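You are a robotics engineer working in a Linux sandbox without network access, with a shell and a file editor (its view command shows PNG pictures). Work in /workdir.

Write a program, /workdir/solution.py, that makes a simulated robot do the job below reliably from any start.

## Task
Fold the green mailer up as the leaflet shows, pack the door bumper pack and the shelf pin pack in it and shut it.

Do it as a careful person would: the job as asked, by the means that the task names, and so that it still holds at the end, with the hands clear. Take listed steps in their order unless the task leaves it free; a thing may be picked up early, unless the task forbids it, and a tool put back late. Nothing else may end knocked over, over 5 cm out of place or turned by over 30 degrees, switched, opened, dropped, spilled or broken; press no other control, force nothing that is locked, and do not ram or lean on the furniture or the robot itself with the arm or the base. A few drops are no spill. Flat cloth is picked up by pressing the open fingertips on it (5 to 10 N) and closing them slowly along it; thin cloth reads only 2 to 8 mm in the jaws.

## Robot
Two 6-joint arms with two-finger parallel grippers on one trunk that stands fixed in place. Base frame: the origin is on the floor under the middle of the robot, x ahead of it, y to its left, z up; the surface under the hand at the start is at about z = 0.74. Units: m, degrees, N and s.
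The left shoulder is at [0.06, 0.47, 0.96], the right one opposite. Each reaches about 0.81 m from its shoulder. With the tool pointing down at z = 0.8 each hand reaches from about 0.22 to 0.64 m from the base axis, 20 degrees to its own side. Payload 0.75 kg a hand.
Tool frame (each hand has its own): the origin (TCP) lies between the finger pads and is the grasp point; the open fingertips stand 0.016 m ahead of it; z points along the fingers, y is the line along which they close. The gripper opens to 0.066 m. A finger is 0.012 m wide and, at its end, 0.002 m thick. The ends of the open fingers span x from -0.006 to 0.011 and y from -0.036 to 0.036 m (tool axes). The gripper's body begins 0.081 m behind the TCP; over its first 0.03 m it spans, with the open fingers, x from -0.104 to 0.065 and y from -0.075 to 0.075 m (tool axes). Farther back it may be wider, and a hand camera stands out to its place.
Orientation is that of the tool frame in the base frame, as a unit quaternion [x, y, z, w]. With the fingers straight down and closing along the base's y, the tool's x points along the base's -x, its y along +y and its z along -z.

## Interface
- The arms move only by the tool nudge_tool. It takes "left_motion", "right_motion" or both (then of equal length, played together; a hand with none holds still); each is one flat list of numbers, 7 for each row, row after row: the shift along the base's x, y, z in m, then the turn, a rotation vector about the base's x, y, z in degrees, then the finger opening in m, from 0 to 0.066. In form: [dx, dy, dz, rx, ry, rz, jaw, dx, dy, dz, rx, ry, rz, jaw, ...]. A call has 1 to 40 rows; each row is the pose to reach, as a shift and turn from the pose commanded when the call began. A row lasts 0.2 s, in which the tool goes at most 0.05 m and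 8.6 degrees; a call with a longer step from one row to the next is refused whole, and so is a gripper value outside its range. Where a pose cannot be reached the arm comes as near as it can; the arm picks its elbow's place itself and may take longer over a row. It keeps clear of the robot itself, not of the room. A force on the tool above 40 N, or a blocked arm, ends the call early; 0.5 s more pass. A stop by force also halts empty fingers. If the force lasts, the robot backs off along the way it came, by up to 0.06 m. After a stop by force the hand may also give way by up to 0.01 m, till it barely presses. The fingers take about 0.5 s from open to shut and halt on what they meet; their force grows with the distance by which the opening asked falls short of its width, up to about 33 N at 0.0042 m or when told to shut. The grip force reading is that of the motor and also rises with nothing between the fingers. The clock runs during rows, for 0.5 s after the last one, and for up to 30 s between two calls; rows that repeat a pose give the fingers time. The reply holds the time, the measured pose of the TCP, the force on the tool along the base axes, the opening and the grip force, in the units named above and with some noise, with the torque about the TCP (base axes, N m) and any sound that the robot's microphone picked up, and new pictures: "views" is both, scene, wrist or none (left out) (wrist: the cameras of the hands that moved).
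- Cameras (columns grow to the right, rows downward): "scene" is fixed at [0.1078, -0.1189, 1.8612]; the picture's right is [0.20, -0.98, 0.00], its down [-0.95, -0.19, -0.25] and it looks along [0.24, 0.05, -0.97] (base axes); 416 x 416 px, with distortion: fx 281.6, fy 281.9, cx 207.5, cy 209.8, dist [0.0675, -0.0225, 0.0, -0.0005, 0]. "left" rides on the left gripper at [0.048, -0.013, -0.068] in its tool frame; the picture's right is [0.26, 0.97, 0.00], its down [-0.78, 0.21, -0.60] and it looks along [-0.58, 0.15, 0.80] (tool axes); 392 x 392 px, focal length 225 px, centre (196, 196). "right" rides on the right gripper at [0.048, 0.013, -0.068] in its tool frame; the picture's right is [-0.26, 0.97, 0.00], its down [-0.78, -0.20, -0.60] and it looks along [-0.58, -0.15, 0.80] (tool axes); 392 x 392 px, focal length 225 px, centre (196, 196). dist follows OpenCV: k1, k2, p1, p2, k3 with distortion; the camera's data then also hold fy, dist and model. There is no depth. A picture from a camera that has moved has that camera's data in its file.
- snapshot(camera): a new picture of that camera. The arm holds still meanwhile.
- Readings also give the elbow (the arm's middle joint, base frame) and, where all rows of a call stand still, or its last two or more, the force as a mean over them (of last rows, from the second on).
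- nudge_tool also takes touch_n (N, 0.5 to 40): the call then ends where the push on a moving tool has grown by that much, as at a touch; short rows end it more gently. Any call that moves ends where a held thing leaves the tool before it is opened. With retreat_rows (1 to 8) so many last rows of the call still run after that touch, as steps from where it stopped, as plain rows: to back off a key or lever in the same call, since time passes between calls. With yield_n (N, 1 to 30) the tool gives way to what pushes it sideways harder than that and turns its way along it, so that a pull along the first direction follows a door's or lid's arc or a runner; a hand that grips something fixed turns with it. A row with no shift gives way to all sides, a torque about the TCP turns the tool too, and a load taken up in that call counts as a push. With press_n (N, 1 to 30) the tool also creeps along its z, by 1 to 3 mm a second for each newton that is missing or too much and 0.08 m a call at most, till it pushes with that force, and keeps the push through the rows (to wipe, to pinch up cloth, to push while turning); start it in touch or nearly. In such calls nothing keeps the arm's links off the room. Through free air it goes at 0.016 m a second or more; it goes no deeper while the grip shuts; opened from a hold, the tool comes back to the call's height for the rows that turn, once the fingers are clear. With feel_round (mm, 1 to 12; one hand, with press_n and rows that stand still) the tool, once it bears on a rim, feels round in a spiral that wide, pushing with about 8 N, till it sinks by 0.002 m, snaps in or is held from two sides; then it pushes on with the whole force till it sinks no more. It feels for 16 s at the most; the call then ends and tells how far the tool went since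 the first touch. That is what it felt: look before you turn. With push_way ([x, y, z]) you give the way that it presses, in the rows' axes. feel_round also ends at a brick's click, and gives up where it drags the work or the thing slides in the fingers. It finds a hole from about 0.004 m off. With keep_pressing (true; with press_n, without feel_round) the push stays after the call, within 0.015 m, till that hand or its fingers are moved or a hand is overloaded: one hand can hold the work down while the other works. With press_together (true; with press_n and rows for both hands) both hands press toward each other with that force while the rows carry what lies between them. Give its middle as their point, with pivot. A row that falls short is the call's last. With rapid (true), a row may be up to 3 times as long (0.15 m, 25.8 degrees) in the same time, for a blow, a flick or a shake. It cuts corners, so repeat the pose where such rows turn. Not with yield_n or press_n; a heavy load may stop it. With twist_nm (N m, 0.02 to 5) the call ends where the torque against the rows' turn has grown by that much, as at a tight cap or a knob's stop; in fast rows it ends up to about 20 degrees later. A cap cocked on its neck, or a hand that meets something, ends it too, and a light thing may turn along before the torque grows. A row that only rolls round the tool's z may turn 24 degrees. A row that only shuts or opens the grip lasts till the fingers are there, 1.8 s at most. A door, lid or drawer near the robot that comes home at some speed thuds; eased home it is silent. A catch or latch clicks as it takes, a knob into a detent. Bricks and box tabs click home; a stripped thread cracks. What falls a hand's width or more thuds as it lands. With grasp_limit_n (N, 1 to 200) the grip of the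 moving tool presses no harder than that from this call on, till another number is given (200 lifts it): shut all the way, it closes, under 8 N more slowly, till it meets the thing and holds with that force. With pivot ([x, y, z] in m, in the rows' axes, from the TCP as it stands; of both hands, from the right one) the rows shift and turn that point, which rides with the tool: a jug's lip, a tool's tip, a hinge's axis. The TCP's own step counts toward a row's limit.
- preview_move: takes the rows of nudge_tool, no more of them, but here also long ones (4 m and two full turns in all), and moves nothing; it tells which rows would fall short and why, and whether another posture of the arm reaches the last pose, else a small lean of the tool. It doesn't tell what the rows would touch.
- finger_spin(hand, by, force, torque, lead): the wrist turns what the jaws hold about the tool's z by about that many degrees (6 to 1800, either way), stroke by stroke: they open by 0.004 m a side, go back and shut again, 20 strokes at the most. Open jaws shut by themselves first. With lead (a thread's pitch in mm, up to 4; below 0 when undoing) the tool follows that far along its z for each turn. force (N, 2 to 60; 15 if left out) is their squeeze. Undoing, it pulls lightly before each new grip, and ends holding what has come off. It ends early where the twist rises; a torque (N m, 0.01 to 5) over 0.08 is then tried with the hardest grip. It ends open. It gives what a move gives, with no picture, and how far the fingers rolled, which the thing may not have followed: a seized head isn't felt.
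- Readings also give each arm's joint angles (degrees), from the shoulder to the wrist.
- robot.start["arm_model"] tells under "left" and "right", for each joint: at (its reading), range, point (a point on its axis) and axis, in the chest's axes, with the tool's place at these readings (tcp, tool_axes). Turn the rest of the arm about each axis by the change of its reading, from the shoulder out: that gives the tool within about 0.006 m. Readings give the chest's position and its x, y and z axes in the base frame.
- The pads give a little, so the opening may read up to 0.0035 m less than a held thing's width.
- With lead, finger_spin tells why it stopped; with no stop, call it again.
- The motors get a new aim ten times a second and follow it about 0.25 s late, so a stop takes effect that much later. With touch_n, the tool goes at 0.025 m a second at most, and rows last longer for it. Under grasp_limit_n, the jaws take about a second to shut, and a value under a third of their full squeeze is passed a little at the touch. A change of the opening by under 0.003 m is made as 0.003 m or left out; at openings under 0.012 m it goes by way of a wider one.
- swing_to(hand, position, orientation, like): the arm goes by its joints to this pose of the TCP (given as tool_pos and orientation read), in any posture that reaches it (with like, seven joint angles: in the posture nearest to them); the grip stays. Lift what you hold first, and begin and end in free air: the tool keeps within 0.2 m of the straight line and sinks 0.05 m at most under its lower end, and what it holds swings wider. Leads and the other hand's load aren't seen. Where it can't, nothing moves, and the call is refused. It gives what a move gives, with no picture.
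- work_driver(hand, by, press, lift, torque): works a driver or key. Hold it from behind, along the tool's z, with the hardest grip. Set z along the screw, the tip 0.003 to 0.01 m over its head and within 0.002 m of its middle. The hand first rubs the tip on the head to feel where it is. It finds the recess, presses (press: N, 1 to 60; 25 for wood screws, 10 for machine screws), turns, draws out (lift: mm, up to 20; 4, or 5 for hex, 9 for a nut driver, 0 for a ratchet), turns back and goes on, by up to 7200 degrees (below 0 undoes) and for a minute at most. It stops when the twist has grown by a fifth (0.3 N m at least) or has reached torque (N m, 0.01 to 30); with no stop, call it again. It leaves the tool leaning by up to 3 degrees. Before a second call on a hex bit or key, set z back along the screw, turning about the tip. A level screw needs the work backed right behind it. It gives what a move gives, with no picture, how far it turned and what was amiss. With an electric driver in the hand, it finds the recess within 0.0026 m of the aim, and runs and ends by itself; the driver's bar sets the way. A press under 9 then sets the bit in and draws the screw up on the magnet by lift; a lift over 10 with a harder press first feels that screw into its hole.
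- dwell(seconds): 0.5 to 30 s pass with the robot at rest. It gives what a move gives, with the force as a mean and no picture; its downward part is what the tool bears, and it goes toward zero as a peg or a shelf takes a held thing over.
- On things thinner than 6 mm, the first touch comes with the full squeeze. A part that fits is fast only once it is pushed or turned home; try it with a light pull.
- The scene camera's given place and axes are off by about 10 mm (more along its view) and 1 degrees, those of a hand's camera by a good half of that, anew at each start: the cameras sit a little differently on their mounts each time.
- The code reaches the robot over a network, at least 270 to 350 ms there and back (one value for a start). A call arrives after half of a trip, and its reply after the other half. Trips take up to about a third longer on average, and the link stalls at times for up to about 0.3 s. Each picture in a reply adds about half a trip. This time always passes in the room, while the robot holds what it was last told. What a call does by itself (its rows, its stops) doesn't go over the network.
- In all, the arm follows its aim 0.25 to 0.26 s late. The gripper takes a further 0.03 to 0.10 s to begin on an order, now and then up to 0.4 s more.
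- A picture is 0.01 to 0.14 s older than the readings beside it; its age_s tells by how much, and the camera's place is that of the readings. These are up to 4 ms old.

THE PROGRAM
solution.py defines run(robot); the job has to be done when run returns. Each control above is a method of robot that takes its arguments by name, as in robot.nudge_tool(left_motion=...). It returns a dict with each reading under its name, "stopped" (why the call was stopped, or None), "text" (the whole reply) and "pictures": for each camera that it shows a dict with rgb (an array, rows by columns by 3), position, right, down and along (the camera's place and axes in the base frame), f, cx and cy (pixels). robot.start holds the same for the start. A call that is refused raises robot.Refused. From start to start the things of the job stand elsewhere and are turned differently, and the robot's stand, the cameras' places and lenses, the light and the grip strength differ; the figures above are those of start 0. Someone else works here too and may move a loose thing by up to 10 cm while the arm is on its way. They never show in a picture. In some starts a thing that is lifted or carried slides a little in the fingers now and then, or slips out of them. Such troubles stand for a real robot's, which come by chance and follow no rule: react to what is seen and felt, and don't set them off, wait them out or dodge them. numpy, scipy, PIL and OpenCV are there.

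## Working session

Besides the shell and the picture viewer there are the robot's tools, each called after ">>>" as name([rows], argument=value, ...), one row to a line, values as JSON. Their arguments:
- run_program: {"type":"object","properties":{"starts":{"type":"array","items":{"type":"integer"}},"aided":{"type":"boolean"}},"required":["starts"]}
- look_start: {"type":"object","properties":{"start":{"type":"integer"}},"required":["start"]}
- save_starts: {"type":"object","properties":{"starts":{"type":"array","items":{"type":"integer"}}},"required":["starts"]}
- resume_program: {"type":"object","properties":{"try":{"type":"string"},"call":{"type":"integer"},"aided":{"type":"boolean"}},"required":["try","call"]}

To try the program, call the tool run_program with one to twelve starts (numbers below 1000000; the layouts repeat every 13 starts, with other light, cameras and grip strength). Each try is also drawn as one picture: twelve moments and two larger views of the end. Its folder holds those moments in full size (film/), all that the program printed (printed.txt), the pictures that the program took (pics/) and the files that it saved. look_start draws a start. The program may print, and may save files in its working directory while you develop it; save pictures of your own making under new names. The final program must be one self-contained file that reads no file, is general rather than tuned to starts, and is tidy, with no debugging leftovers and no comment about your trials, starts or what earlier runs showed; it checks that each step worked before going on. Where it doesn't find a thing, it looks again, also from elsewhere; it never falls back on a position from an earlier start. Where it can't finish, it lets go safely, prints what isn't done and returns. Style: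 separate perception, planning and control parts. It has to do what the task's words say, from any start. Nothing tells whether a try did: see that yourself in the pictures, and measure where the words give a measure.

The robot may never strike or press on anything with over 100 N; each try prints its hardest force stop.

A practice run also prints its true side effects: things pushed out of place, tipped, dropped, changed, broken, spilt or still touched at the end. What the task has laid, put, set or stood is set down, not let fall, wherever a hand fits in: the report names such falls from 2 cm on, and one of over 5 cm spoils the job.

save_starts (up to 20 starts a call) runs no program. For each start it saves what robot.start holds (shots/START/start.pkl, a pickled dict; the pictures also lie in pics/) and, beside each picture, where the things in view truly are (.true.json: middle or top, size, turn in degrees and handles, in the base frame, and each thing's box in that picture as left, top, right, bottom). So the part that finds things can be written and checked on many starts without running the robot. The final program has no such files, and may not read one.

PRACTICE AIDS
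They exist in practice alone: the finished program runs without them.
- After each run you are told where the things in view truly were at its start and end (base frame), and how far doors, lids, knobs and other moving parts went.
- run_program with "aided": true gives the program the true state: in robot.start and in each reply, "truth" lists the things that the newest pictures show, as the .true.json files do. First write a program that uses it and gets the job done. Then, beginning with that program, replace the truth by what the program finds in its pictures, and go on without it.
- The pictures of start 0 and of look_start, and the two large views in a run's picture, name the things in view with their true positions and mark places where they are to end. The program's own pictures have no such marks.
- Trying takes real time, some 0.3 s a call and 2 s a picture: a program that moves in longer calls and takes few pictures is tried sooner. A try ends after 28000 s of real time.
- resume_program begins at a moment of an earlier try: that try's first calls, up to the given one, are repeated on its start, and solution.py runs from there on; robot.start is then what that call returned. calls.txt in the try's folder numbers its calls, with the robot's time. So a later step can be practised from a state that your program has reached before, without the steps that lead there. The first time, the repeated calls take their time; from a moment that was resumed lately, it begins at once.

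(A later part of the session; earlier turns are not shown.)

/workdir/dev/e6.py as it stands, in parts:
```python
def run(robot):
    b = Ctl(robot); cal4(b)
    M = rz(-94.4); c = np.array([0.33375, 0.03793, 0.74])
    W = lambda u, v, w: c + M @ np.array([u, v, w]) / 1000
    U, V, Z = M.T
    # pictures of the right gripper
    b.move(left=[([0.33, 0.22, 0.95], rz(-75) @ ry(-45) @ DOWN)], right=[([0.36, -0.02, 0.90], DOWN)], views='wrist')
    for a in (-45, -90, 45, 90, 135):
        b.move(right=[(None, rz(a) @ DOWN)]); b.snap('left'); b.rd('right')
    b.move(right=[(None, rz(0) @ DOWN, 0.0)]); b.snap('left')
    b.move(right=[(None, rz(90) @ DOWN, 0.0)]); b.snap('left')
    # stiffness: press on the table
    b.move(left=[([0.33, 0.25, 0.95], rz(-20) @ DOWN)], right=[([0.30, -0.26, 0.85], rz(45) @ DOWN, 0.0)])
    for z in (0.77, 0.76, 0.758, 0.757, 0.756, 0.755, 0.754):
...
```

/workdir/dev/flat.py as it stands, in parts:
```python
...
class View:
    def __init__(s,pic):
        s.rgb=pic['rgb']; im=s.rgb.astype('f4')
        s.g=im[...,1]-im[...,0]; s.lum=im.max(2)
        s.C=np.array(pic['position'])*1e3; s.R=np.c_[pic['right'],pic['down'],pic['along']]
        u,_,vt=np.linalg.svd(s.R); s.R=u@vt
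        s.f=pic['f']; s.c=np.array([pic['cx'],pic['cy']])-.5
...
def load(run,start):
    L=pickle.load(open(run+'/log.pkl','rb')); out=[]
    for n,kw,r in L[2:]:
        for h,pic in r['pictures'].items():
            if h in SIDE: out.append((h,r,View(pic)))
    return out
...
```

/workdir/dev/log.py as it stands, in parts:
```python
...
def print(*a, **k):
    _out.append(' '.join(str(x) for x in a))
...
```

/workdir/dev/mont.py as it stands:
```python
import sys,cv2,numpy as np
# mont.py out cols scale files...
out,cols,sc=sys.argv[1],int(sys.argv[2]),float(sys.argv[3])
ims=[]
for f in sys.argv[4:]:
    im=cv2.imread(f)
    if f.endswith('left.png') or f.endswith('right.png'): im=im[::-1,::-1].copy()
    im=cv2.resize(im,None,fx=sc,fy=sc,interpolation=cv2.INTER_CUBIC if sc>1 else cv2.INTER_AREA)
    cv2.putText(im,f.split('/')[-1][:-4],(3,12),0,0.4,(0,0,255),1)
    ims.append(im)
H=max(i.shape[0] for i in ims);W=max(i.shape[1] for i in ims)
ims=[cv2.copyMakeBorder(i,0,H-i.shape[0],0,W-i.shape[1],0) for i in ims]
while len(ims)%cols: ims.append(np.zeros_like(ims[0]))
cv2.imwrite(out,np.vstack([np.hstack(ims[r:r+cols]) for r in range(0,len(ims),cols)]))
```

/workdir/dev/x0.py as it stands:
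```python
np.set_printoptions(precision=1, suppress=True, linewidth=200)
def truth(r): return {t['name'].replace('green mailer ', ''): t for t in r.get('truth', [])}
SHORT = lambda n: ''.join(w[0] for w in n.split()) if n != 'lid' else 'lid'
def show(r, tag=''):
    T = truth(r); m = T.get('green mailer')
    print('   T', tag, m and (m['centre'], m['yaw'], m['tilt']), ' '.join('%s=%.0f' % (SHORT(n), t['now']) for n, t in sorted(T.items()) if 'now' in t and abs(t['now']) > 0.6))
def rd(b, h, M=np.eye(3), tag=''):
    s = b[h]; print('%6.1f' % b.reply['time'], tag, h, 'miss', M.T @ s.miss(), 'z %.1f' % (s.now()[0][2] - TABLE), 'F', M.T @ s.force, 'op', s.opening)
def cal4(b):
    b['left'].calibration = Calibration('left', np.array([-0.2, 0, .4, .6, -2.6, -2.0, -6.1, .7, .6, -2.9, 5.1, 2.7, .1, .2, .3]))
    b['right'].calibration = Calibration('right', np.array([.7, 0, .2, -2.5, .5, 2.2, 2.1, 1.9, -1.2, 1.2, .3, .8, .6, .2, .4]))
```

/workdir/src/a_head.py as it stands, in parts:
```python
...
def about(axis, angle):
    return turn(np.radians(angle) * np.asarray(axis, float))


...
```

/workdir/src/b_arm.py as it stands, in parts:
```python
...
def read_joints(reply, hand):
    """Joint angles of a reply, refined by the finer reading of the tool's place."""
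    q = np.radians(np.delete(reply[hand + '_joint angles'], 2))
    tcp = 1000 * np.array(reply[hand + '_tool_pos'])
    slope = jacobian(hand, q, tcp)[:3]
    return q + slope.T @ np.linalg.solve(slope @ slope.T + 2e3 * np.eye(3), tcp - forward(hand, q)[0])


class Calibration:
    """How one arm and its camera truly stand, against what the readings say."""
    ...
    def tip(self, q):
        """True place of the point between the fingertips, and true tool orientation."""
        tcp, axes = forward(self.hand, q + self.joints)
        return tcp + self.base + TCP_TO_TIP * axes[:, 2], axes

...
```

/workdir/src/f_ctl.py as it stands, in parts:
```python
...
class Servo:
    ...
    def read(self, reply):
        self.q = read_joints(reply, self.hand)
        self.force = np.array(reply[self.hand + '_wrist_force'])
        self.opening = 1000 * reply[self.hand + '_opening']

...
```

```bash
cd /workdir
cat > /tmp/a.py <<'E'
import pickle,cv2,numpy as np,json
ims=[]
for s in range(13):
    st=pickle.load(open(f'shots/{s}/start.pkl','rb')); p=st['pictures']['scene']
    Xs,Ys=np.meshgrid(np.arange(.9,.1,-.0035),np.arange(.8,-.8,-.0035),indexing='ij')
    P=np.stack([Xs,Ys,0*Xs+.74],-1)-p['position']; R=np.c_[p['right'],p['down'],p['along']]
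    uv,_=cv2.projectPoints((P@R).reshape(-1,3),np.zeros(3),np.zeros(3),np.array([[p['f'],0,p['cx']],[0,p.get('fy',p['f']),p['cy']],[0,0,1]]),np.array(p.get('dist',[0]*5),float))
    uv=uv.reshape(Xs.shape+(2,)).astype('f4')
    o=cv2.remap(p['rgb'],uv[...,0],uv[...,1],cv2.INTER_CUBIC)[...,::-1].copy()
    for x in (.5,.6,.7): 
        r=int((.9-x)/.0035); o[r,::4]=(0,0,255)
    for y in (-.4,-.2,0,.2,.4):
        c=int((.8-y)/.0035); o[::4,c]=(0,0,255)
    cv2.putText(o,str(s),(5,20),0,.7,(255,0,0),2); ims.append(o)
ims+= [0*o]*2
cv2.imwrite('v/m.png',np.vstack([np.hstack(ims[i:i+3]) for i in range(0,15,3)]))
E
python3 /tmp/a.py
```

```text
(no output)
```

View /workdir/v/m.png

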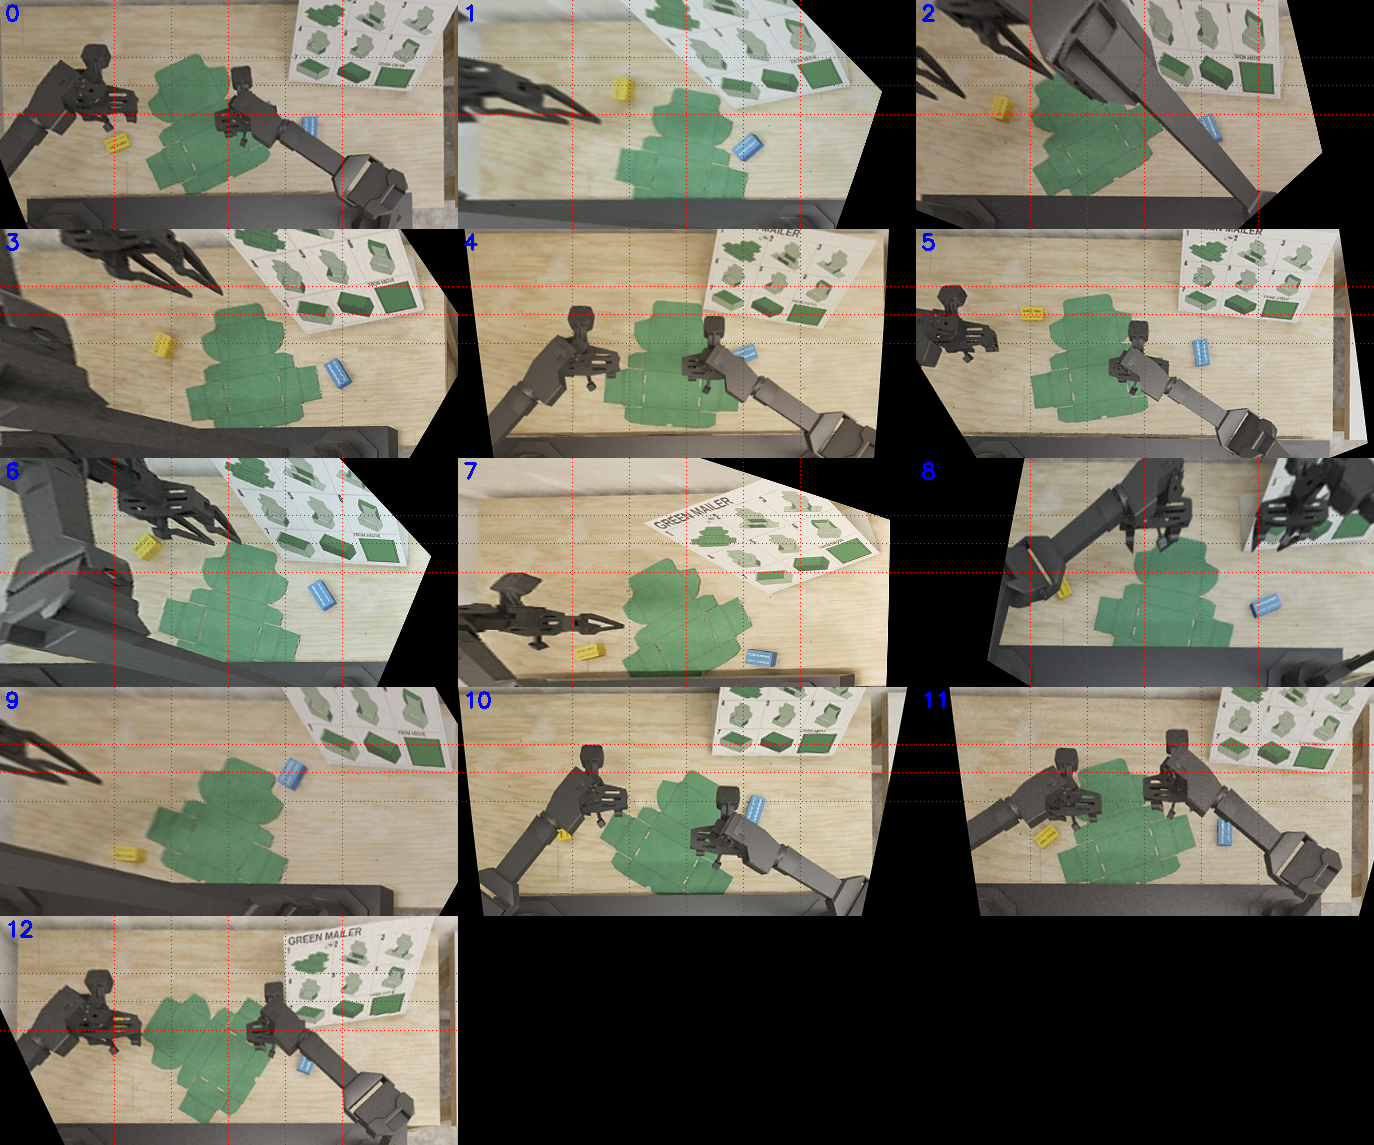

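```bash
cd /workdir
ls runs/017_start4/pics/*.png | tr '\n' ' ' | sed 's#runs/017_start4/pics/##g'; P=runs/017_start4/pics; set -- $(ls $P/*left.png); python3 dev/mont.py v/m.png 3 1.3 $2 $3 $4 $5 ${11} ${14}
```

```text
000_left.png 000_right.png 000_scene.png 014_left.png 015_left.png 018_left.png 020_left.png 022_left.png 024_left.png 026_left.png 028_left.png 031_left.png 033_left.png 036_left.png 045_left.png 047_left.png 050_left.png 051_left.png 054_left.png 056_left.png 059_left.png 
```

View /workdir/v/m.png

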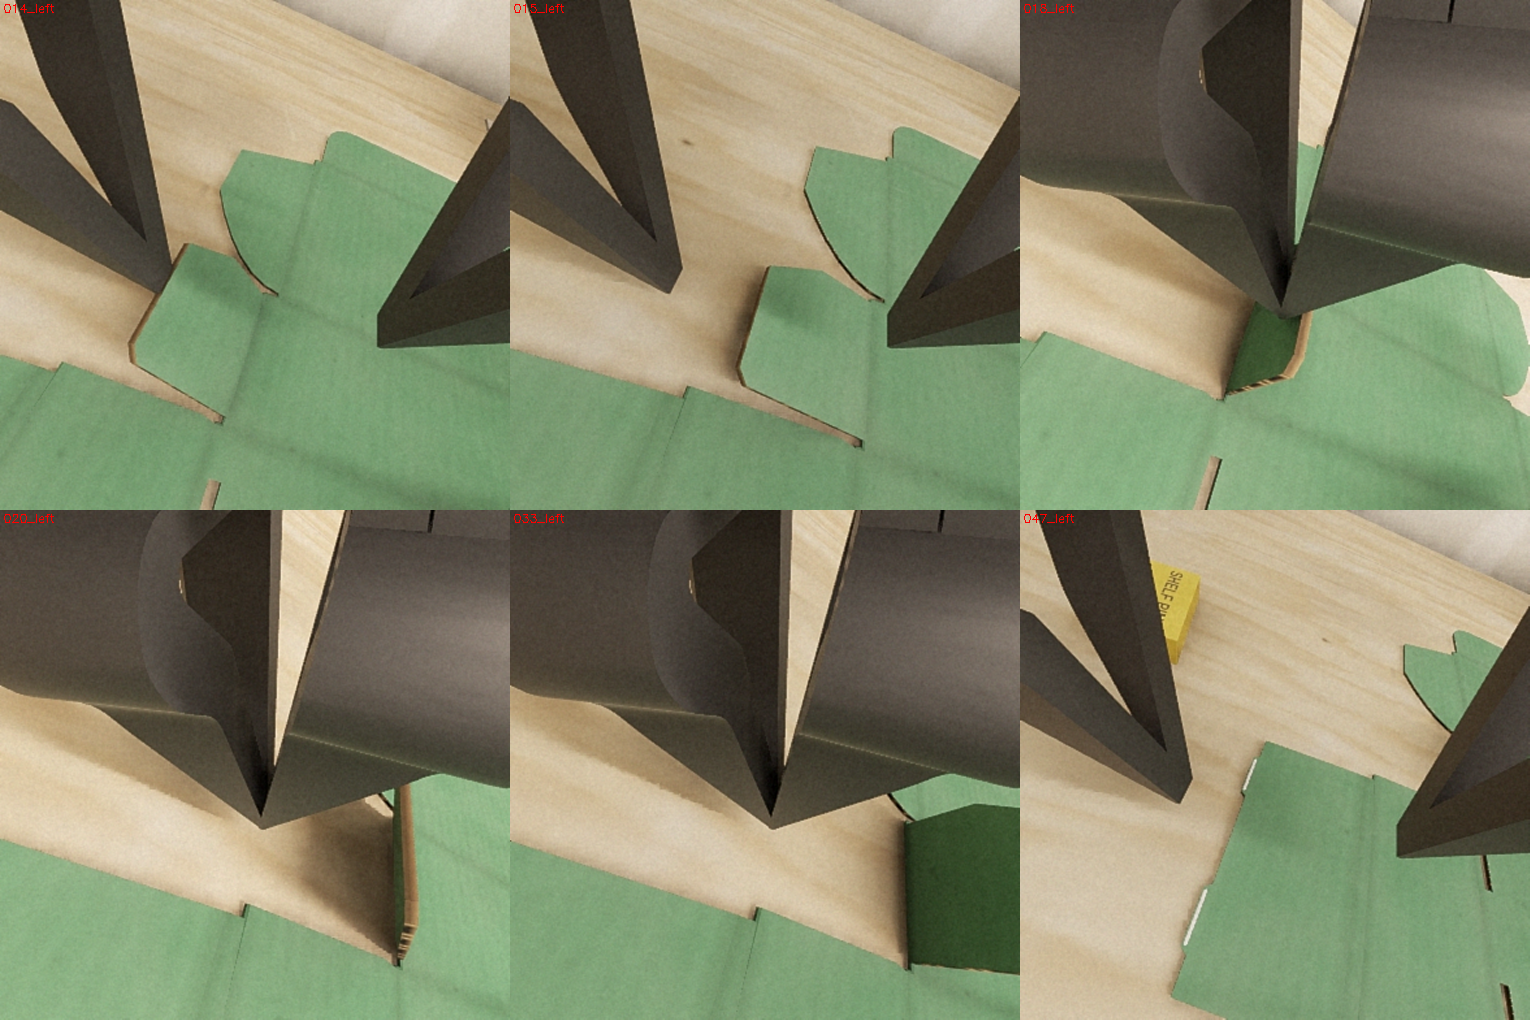

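```bash
cd /workdir
cat > /tmp/a.py <<'E'
import glob
for f in sorted(glob.glob('src/[a-f]_*.py'))+['dev/x0.py']: exec(open(f).read())
import pickle
L=pickle.load(open('runs/017_start4/log.pkl','rb'))
cal=Calibration('left', np.array([-0.2, 0, .4, .6, -2.6, -2.0, -6.1, .7, .6, -2.9, 5.1, 2.7, .1, .2, .3]))
M=about(Z,-94.4); U=-M[:,0]; V=M[:,1]; c=np.array([333.75,37.93,740])
for i,(n,kw,r) in enumerate(L):
    if n=='nudge_tool' and (5<i<11 or 25<i<34):
        p,R=cal.tip(read_joints(r,'left')); f=p+33*R[:,1]*np.sign(R[:,1]@U)-c
        print(i,r['time'],np.array([U,V,Z])@f,np.array([U,V,Z])@r['left_wrist_force'],np.degrees(read_joints(r,'left')))
E
python3 /tmp/a.py
```

```text
6 16.8 [166.2  90.8  19.8] [0.2 0.3 1.4] [32.3 36.  93.6 21.6 46.4 14.6]
7 18.7 [165.9  93.7   7.8] [ 1.7 -3.   1. ] [32.1 38.  92.6 22.1 45.8 13.8]
8 20.9 [166.6  92.1  -0.2] [1.  0.3 5.7] [32.2 38.6 93.4 22.5 44.2 12.8]
9 23.8 [159.6  95.4  -0.4] [ 6.5 -3.2  6.1] [33.  39.8 90.9 20.9 45.4 16.9]
10 27.6 [138.5  96.8  45.1] [ 7.4 -4.1  5.1] [35.1 36.2 87.1 18.5 51.7 22.7]
26 97.1 [257.4  92.   81.9] [-0.3  0.9 -1.9] [ 14.9  23.8 104.1  37.6  55.4 -11.7]
27 101.1 [240.3   1.6  79.9] [-0.7  3.5 -0.4] [ 28.4  12.5 120.1  22.7  44.9   9. ]
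28 103.0 [237.9  -2.   19.7] [-0.5  0.7  0.9] [ 29.   21.2 122.5  29.4  34.7   1.1]
29 104.8 [240.7   0.2   7.8] [ 0.6 -2.4  0.8] [ 28.4  23.4 122.2  30.7  33.6  -0.8]
30 106.8 [241.1   0.    0. ] [0.  0.6 3.5] [ 28.5  24.7 122.2  31.6  32.4  -2.3]
31 109.7 [232.9  -0.2  -0.1] [ 9.  -9.  11.6] [ 29.8  25.3 120.9  30.3  32.8   2.5]
32 113.7 [165.3  -0.3 102.9] [ 1.8 -2.3  0.4] [ 39.2  15.1 110.4  18.4  48.7  24.2]
33 117.5 [253.2  -0.8  40.4] [-0.8  0.2  1.6] [ 26.7  17.4 123.   26.5  38.5   2.5]
```

```bash
cd /workdir; ls; ls dev src runs
```

```text
dev
pics
runs
shots
solution.py
src
start0
v
dev:
b.sh
ctl0.py
dry.py
e1.py
e10.py
e11.py
e12.py
e2.py
e3.py
e4.py
e5.py
e6.py
e7.py
e8.py
e9.py
flat.py
kin.py
lib0.py
log.py
mk.sh
mont.py
ortho.py
out.sh
plot.py
servo.py
truepose.pkl
x0.py

runs:
002_start1
003_start3
004_start4
005_start4
006_start4
007_start4
008_start17
008_start4
009_start4
010_start4
011_start4
012_start4
013_start4
014_start4
015_start4
016_start4
017_start4
018_start4

src:
a_head.py
b_arm.py
f_ctl.py
```

```bash
cd /workdir; cat src/a_head.py src/b_arm.py src/f_ctl.py
```

```text
"""Folds the green mailer, packs the two packs in it and shuts it.

Lengths are in mm, angles of card and tool in degrees, joint angles in radians.
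The parts: geometry, perception, planning, control, and the job itself.
"""
import cv2
import numpy as np
from scipy.ndimage import map_coordinates
from scipy.optimize import least_squares
from scipy.spatial.transform import Rotation

HANDS = ('left', 'right')
SIDE = {'left': -1.0, 'right': 1.0}
OTHER = {'left': 'right', 'right': 'left'}
TABLE = 740.0
X, Y, Z = np.eye(3)


class Trouble(Exception):
    """A step did not go as planned."""


# ======================================================================= geometry

def sind(angle):
    return np.sin(np.radians(angle))


def cosd(angle):
    return np.cos(np.radians(angle))


def wrap(angle, period=360.0):
    return (angle + period / 2) % period - period / 2


def unit(vector):
    vector = np.asarray(vector, float)
    return vector / np.linalg.norm(vector, axis=-1, keepdims=True)


def turn(vector):
    """Rotation matrix of a rotation vector in radians."""
    angle = float(np.sqrt(np.dot(vector, vector)))
    if angle < 1e-12:
        return np.eye(3)
    x, y, z = np.asarray(vector) / angle
    cross = np.array([[0, -z, y], [z, 0, -x], [-y, x, 0]])
    return np.eye(3) + np.sin(angle) * cross + (1 - np.cos(angle)) * cross @ cross


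def about(axis, angle):
    return turn(np.radians(angle) * np.asarray(axis, float))


def turn_between(start, end):
    """Rotation vector (radians, base axes) that takes one orientation to the other."""
    return Rotation.from_matrix(end @ start.T).as_rotvec()


def tool_axes(along, camera_side):
    """Tool orientation with the fingers along one direction and the camera toward another."""
    z = unit(along)
    x = unit(camera_side - z * np.dot(camera_side, z))
    return np.c_[x, np.cross(z, x), z]


SHOULDER = {'left': np.array([60.0, 470.0, 960.0]), 'right': np.array([60.0, -470.0, 960.0])}
UPPER_ARM, FOREARM, WRIST_TO_TCP, TCP_TO_TIP = np.array([60.0, 0.0, 300.0]), 300.0, 199.4, 16.0
JOINT_LOW = np.radians([-170, -100, 6, -165, 8, -170])
JOINT_HIGH = np.radians([170, 67, 172, 165, 120, 170])
OPEN = 66.0


def arm_links(hand, q):
    """Joint axes, elbow, wrist and tool orientation at these joint angles."""
    side = SIDE[hand]
    axes = turn(side * q[0] * Z) @ turn(q[1] * Y)
    pitch = axes[:, 1]
    elbow = SHOULDER[hand] + axes @ UPPER_ARM
    axes = axes @ turn(q[2] * Y)
    forearm = axes[:, 2]
    axes = axes @ turn(side * q[3] * Z) @ turn(q[4] * Y)
    joints = np.array([side * Z, pitch, pitch, side * forearm, axes[:, 1], side * axes[:, 2]])
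    return joints, elbow, elbow + FOREARM * forearm, axes @ turn(side * q[5] * Z)


def forward(hand, q):
    """Place of the TCP and orientation of the tool."""
    _, _, wrist, axes = arm_links(hand, q)
    return wrist + WRIST_TO_TCP * axes[:, 2], axes


def inverse(hand, tcp, axes, near=None):
    """Joint angles for a TCP pose (wrist bent forward, or nearest to `near`); None if too far."""
    side = SIDE[hand]
    wrist = tcp - WRIST_TO_TCP * axes[:, 2] - SHOULDER[hand]
    upper, crank = np.linalg.norm(UPPER_ARM), np.arctan2(UPPER_ARM[0], UPPER_ARM[2])
    cosine = (wrist @ wrist - upper ** 2 - FOREARM ** 2) / (2 * upper * FOREARM)
    if abs(cosine) >= 1:
        return None
    waist, bend = np.arctan2(wrist[1], wrist[0]), np.arccos(cosine)
    lift = (np.arctan2(np.hypot(*wrist[:2]), wrist[2]) - crank
            - np.arctan2(FOREARM * np.sin(bend), upper + FOREARM * cosine))
    rest = (turn(waist * Z) @ turn((lift + bend + crank) * Y)).T @ axes
    choices = [np.array([side * waist, lift, bend + crank,
                         side * np.arctan2(way * rest[1, 2], way * rest[0, 2]),
                         way * np.arccos(np.clip(rest[2, 2], -1, 1)),
                         side * np.arctan2(way * rest[2, 1], -way * rest[2, 0])]) for way in (1, -1)]
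    return choices[0] if near is None else min(choices, key=lambda q: np.abs(q - near).sum())


def jacobian(hand, q, point):
    """Motion of a point on the tool (3 rows) and turn of the tool (3 rows) by each joint."""
    joints, elbow, wrist, _ = arm_links(hand, q)
    pivots = np.array([SHOULDER[hand], SHOULDER[hand], elbow, wrist, wrist, wrist])
    return np.c_[np.cross(joints, point - pivots), joints].T


def weight_sag(hand, q):
    """How far the arm's own weight turns each soft joint."""
    joints, elbow, wrist, axes = arm_links(hand, q)
    upper, fore, along, across = (-np.cross(joints, lever)[:, 2] for lever in (
        (elbow - SHOULDER[hand]) / 1000, (wrist - elbow) / 1000, axes[:, 2], axes[:, 0]))
    return np.radians([0, 3.9 * upper[1] + fore[1] + 0.42 * along[1], 1.7 * fore[2] + 0.03 * along[2],
                       0.48 * along[3], 0.53 * along[4], -0.28 * across[5]])


def read_joints(reply, hand):
    """Joint angles of a reply, refined by the finer reading of the tool's place."""
    q = np.radians(np.delete(reply[hand + '_joint angles'], 2))
    tcp = 1000 * np.array(reply[hand + '_tool_pos'])
    slope = jacobian(hand, q, tcp)[:3]
    return q + slope.T @ np.linalg.solve(slope @ slope.T + 2e3 * np.eye(3), tcp - forward(hand, q)[0])


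class Calibration:
    """How one arm and its camera truly stand, against what the readings say."""

    def __init__(self, hand, values=None):
        self.hand = hand
        self.values = np.zeros(15) if values is None else values
        self.joints, self.base = np.radians(self.values[:6]), self.values[6:9]

    def tip(self, q):
        """True place of the point between the fingertips, and true tool orientation."""
        tcp, axes = forward(self.hand, q + self.joints)
        return tcp + self.base + TCP_TO_TIP * axes[:, 2], axes

    def joints_for(self, tip, axes):
        """Joint readings at which the fingertips truly stand so; None if out of reach."""
        q = inverse(self.hand, tip - TCP_TO_TIP * axes[:, 2] - self.base, axes)
        if q is None or (q - self.joints < JOINT_LOW).any() or (q - self.joints > JOINT_HIGH).any():
            return None
        return q - self.joints


# ======================================================================= control

class Goal:
    """A point on a hand's way. What is left out stays as it was; `push` is the force to exert."""

    def __init__(self, tip=None, axes=None, jaw=None, push=None):
        self.tip, self.axes, self.jaw, self.push = tip, axes, jaw, push


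class Servo:
    """Aims one soft arm: learns its joints' friction, its sag and the offset of its command."""

    GIVE = np.radians([0.3, 0.15, 0.18, 0.8, 0.8, 1.0]) / 1000

    def __init__(self, hand, reply):
        self.hand, self.calibration = hand, Calibration(hand)
        self.model = np.r_[np.radians([0.17, 0.72, 0.43, 0.25, 0.2, 0.2]), np.ones(6), np.zeros(6)]
        self.doubt = np.diag(np.r_[np.radians([0.05, 0.15, 0.1, 0.08, 0.05, 0.05]), np.full(6, 0.2),
                                   np.zeros(6)] ** 2)
        self.jaw = OPEN
        self.read(reply)
        self.restart()

    def read(self, reply):
        self.q = read_joints(reply, self.hand)
        self.force = np.array(reply[self.hand + '_wrist_force'])
        self.opening = 1000 * reply[self.hand + '_opening']

    def restart(self):
        """Starts afresh from the readings, with the command known only roughly."""
        self.aim, self.way, self.push = self.q, np.zeros(6), np.zeros(3)
        self.command = forward(self.hand, self.q - weight_sag(self.hand, self.q))
        self.model[12:] = self.doubt[12:] = self.doubt[:, 12:] = 0
        self.doubt[12:, 12:] = np.diag(np.r_[8, 8, 10, np.radians([1.5] * 3)] ** 2)

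    def now(self):
        return self.calibration.tip(self.q)

    def aimed(self):
        return self.calibration.tip(self.aim)

    def miss(self):
        return self.now()[0] - self.aimed()[0]

    def _drift(self, q, way):
        """Linear map from the model to how far the joints come to rest off their command."""
        tcp, axes = forward(self.hand, q)
        slope = jacobian(self.hand, q, tcp)
        slope[3:] = axes.T @ slope[3:]
        return np.c_[-np.diag(way), np.diag(weight_sag(self.hand, q)), np.linalg.inv(slope)]

    def row(self, q, way, push):
        """The command that brings the joints to q, moving that way and pushing so."""
        tcp, axes = forward(self.hand, q)
        load = self.GIVE * (push @ jacobian(self.hand, q, tcp + TCP_TO_TIP * axes[:, 2])[:3])
        tcp, axes = forward(self.hand, q + load - self._drift(q, way)[:, :12] @ self.model[:12])
        return tcp - self.model[12:15], axes @ turn(-self.model[15:]), load

    def rows(self, path):
        """Commands for a path of (joints, jaw, push), with each joint's friction made up for."""
        way, rows = self.way, []
        last = self.aim + self.row(self.aim, way, self.push)[2]
        for q, jaw, push in path:
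            strain = q + self.row(q, way, push)[2]
            moves = np.abs(strain - last) > np.radians(0.04)
            way, last = np.where(moves, np.sign(strain - last), way), np.where(moves, strain, last)
            rows.append((self.row(q, way, push)[:2], q, way, jaw, push))
        return rows

    def learn(self, before):
        """Kalman update after a move through free air."""
        travel = np.abs(self.q - before)
        self.doubt[12:, 12:] += np.diag(np.r_[[1.0] * 3, np.radians([0.3] * 3)] ** 2) * min(travel.sum(), 1)
        slope = self._drift(self.q, self.way)
        noise = np.radians([0.11, 0.12, 0.15, 0.3, 0.15, 0.3]) + self.model[:6] * (travel < np.radians(0.08))
        gain = self.doubt @ slope.T @ np.linalg.inv(slope @ self.doubt @ slope.T + np.diag(noise ** 2))
        self.model = self.model + gain @ (self.q - self.aim)
        self.doubt = self.doubt - gain @ slope @ self.doubt
        self.aim = self.q


class Hands:
    """Moves both hands along ways of goals."""

    def __init__(self, robot):
        self.robot, self.reply = robot, robot.start
        self.servo = {hand: Servo(hand, robot.start) for hand in HANDS}

    def __getitem__(self, hand):
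        return self.servo[hand]

    def path(self, hand, goals, step, by_joints):
        """Cuts a way into rows of (joints, jaw, push)."""
        servo = self.servo[hand]
        (tip, axes), q, jaw, push, path = servo.aimed(), servo.aim, servo.jaw, servo.push, []
        for goal in goals:
            end = tip if goal.tip is None else goal.tip
            end_axes = axes if goal.axes is None else goal.axes
            end_push = push if goal.push is None else np.asarray(goal.push, float)
            jaw = jaw if goal.jaw is None else goal.jaw
            end_q, spin = servo.calibration.joints_for(end, end_axes), turn_between(axes, end_axes)
            if end_q is None:
                raise Trouble('the %s hand cannot reach %s' % (hand, np.round(end)))
            swing = np.abs(end_q - q) @ [1, 1, 1, 0.5, 1, 0.5] if by_joints else np.linalg.norm(spin)
            count = max(1, int(np.ceil(max(np.linalg.norm(end - tip) / step, np.degrees(swing) / 5,
                                           np.linalg.norm(end_push - push) / 4) - 1e-6)))
            for share in np.arange(1, count + 1) / count:
                between = q + share * (end_q - q) if by_joints else servo.calibration.joints_for(
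                    tip + share * (end - tip), turn(share * spin) @ axes)
                if between is None:
                    raise Trouble('the %s hand cannot get to %s' % (hand, np.round(end)))
                path.append((between, jaw, push + share * (end_push - push)))
            tip, axes, q, push = end, end_axes, end_q, end_push
        return path

    def move(self, ways, step=5.0, free=False, by_joints=False, **options):
        """Plays the ways (hand: goals). Moves through free air end gently and are learnt from."""
        paths = {hand: self.path(hand, goals, step, by_joints) for hand, goals in ways.items()}
        before = {hand: self.servo[hand].q for hand in paths}
        for hand, path in paths.items():
            if free:
                start, (end, jaw, push) = path[-2][0] if len(path) > 1 else self.servo[hand].aim, path[-1]
                path[-1:] = [(end + share * (start - end), jaw, push) for share in (0.45, 0.15, 0)]
        rows = {hand: self.servo[hand].rows(path) for hand, path in paths.items()}
        length = max(map(len, rows.values()))
        for first in range(0, length, 40):
            last = min(first + 40, length)
            self._play({hand: [part[min(i, len(part) - 1)] for i in range(first, last)]
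                        for hand, part in rows.items()}, options if last == length else {})
        for hand in paths if free else ():
            self.servo[hand].learn(before[hand])
        return self.reply

    def _play(self, rows, options):
        motions = {}
        for hand, part in rows.items():
            tcp, axes = self.servo[hand].command
            motions[hand + '_motion'] = [float(value) for (end, end_axes), _, _, jaw, _ in part for value in np.r_[
                (end - tcp) / 1000, np.degrees(turn_between(axes, end_axes)), jaw / 1000]]
        self.reply = self.robot.nudge_tool(**motions, **options)
        for hand, part in rows.items():
            servo = self.servo[hand]
            servo.command, servo.aim, servo.way, servo.jaw, servo.push = part[-1]
        for servo in self.servo.values():
            servo.read(self.reply)
        if self.reply['stopped'] or 'out of reach' in self.reply['text']:
            for servo in self.servo.values():
                servo.restart()
            raise Trouble('the move was cut short: %s' % (self.reply['stopped'] or 'out of reach'))
```

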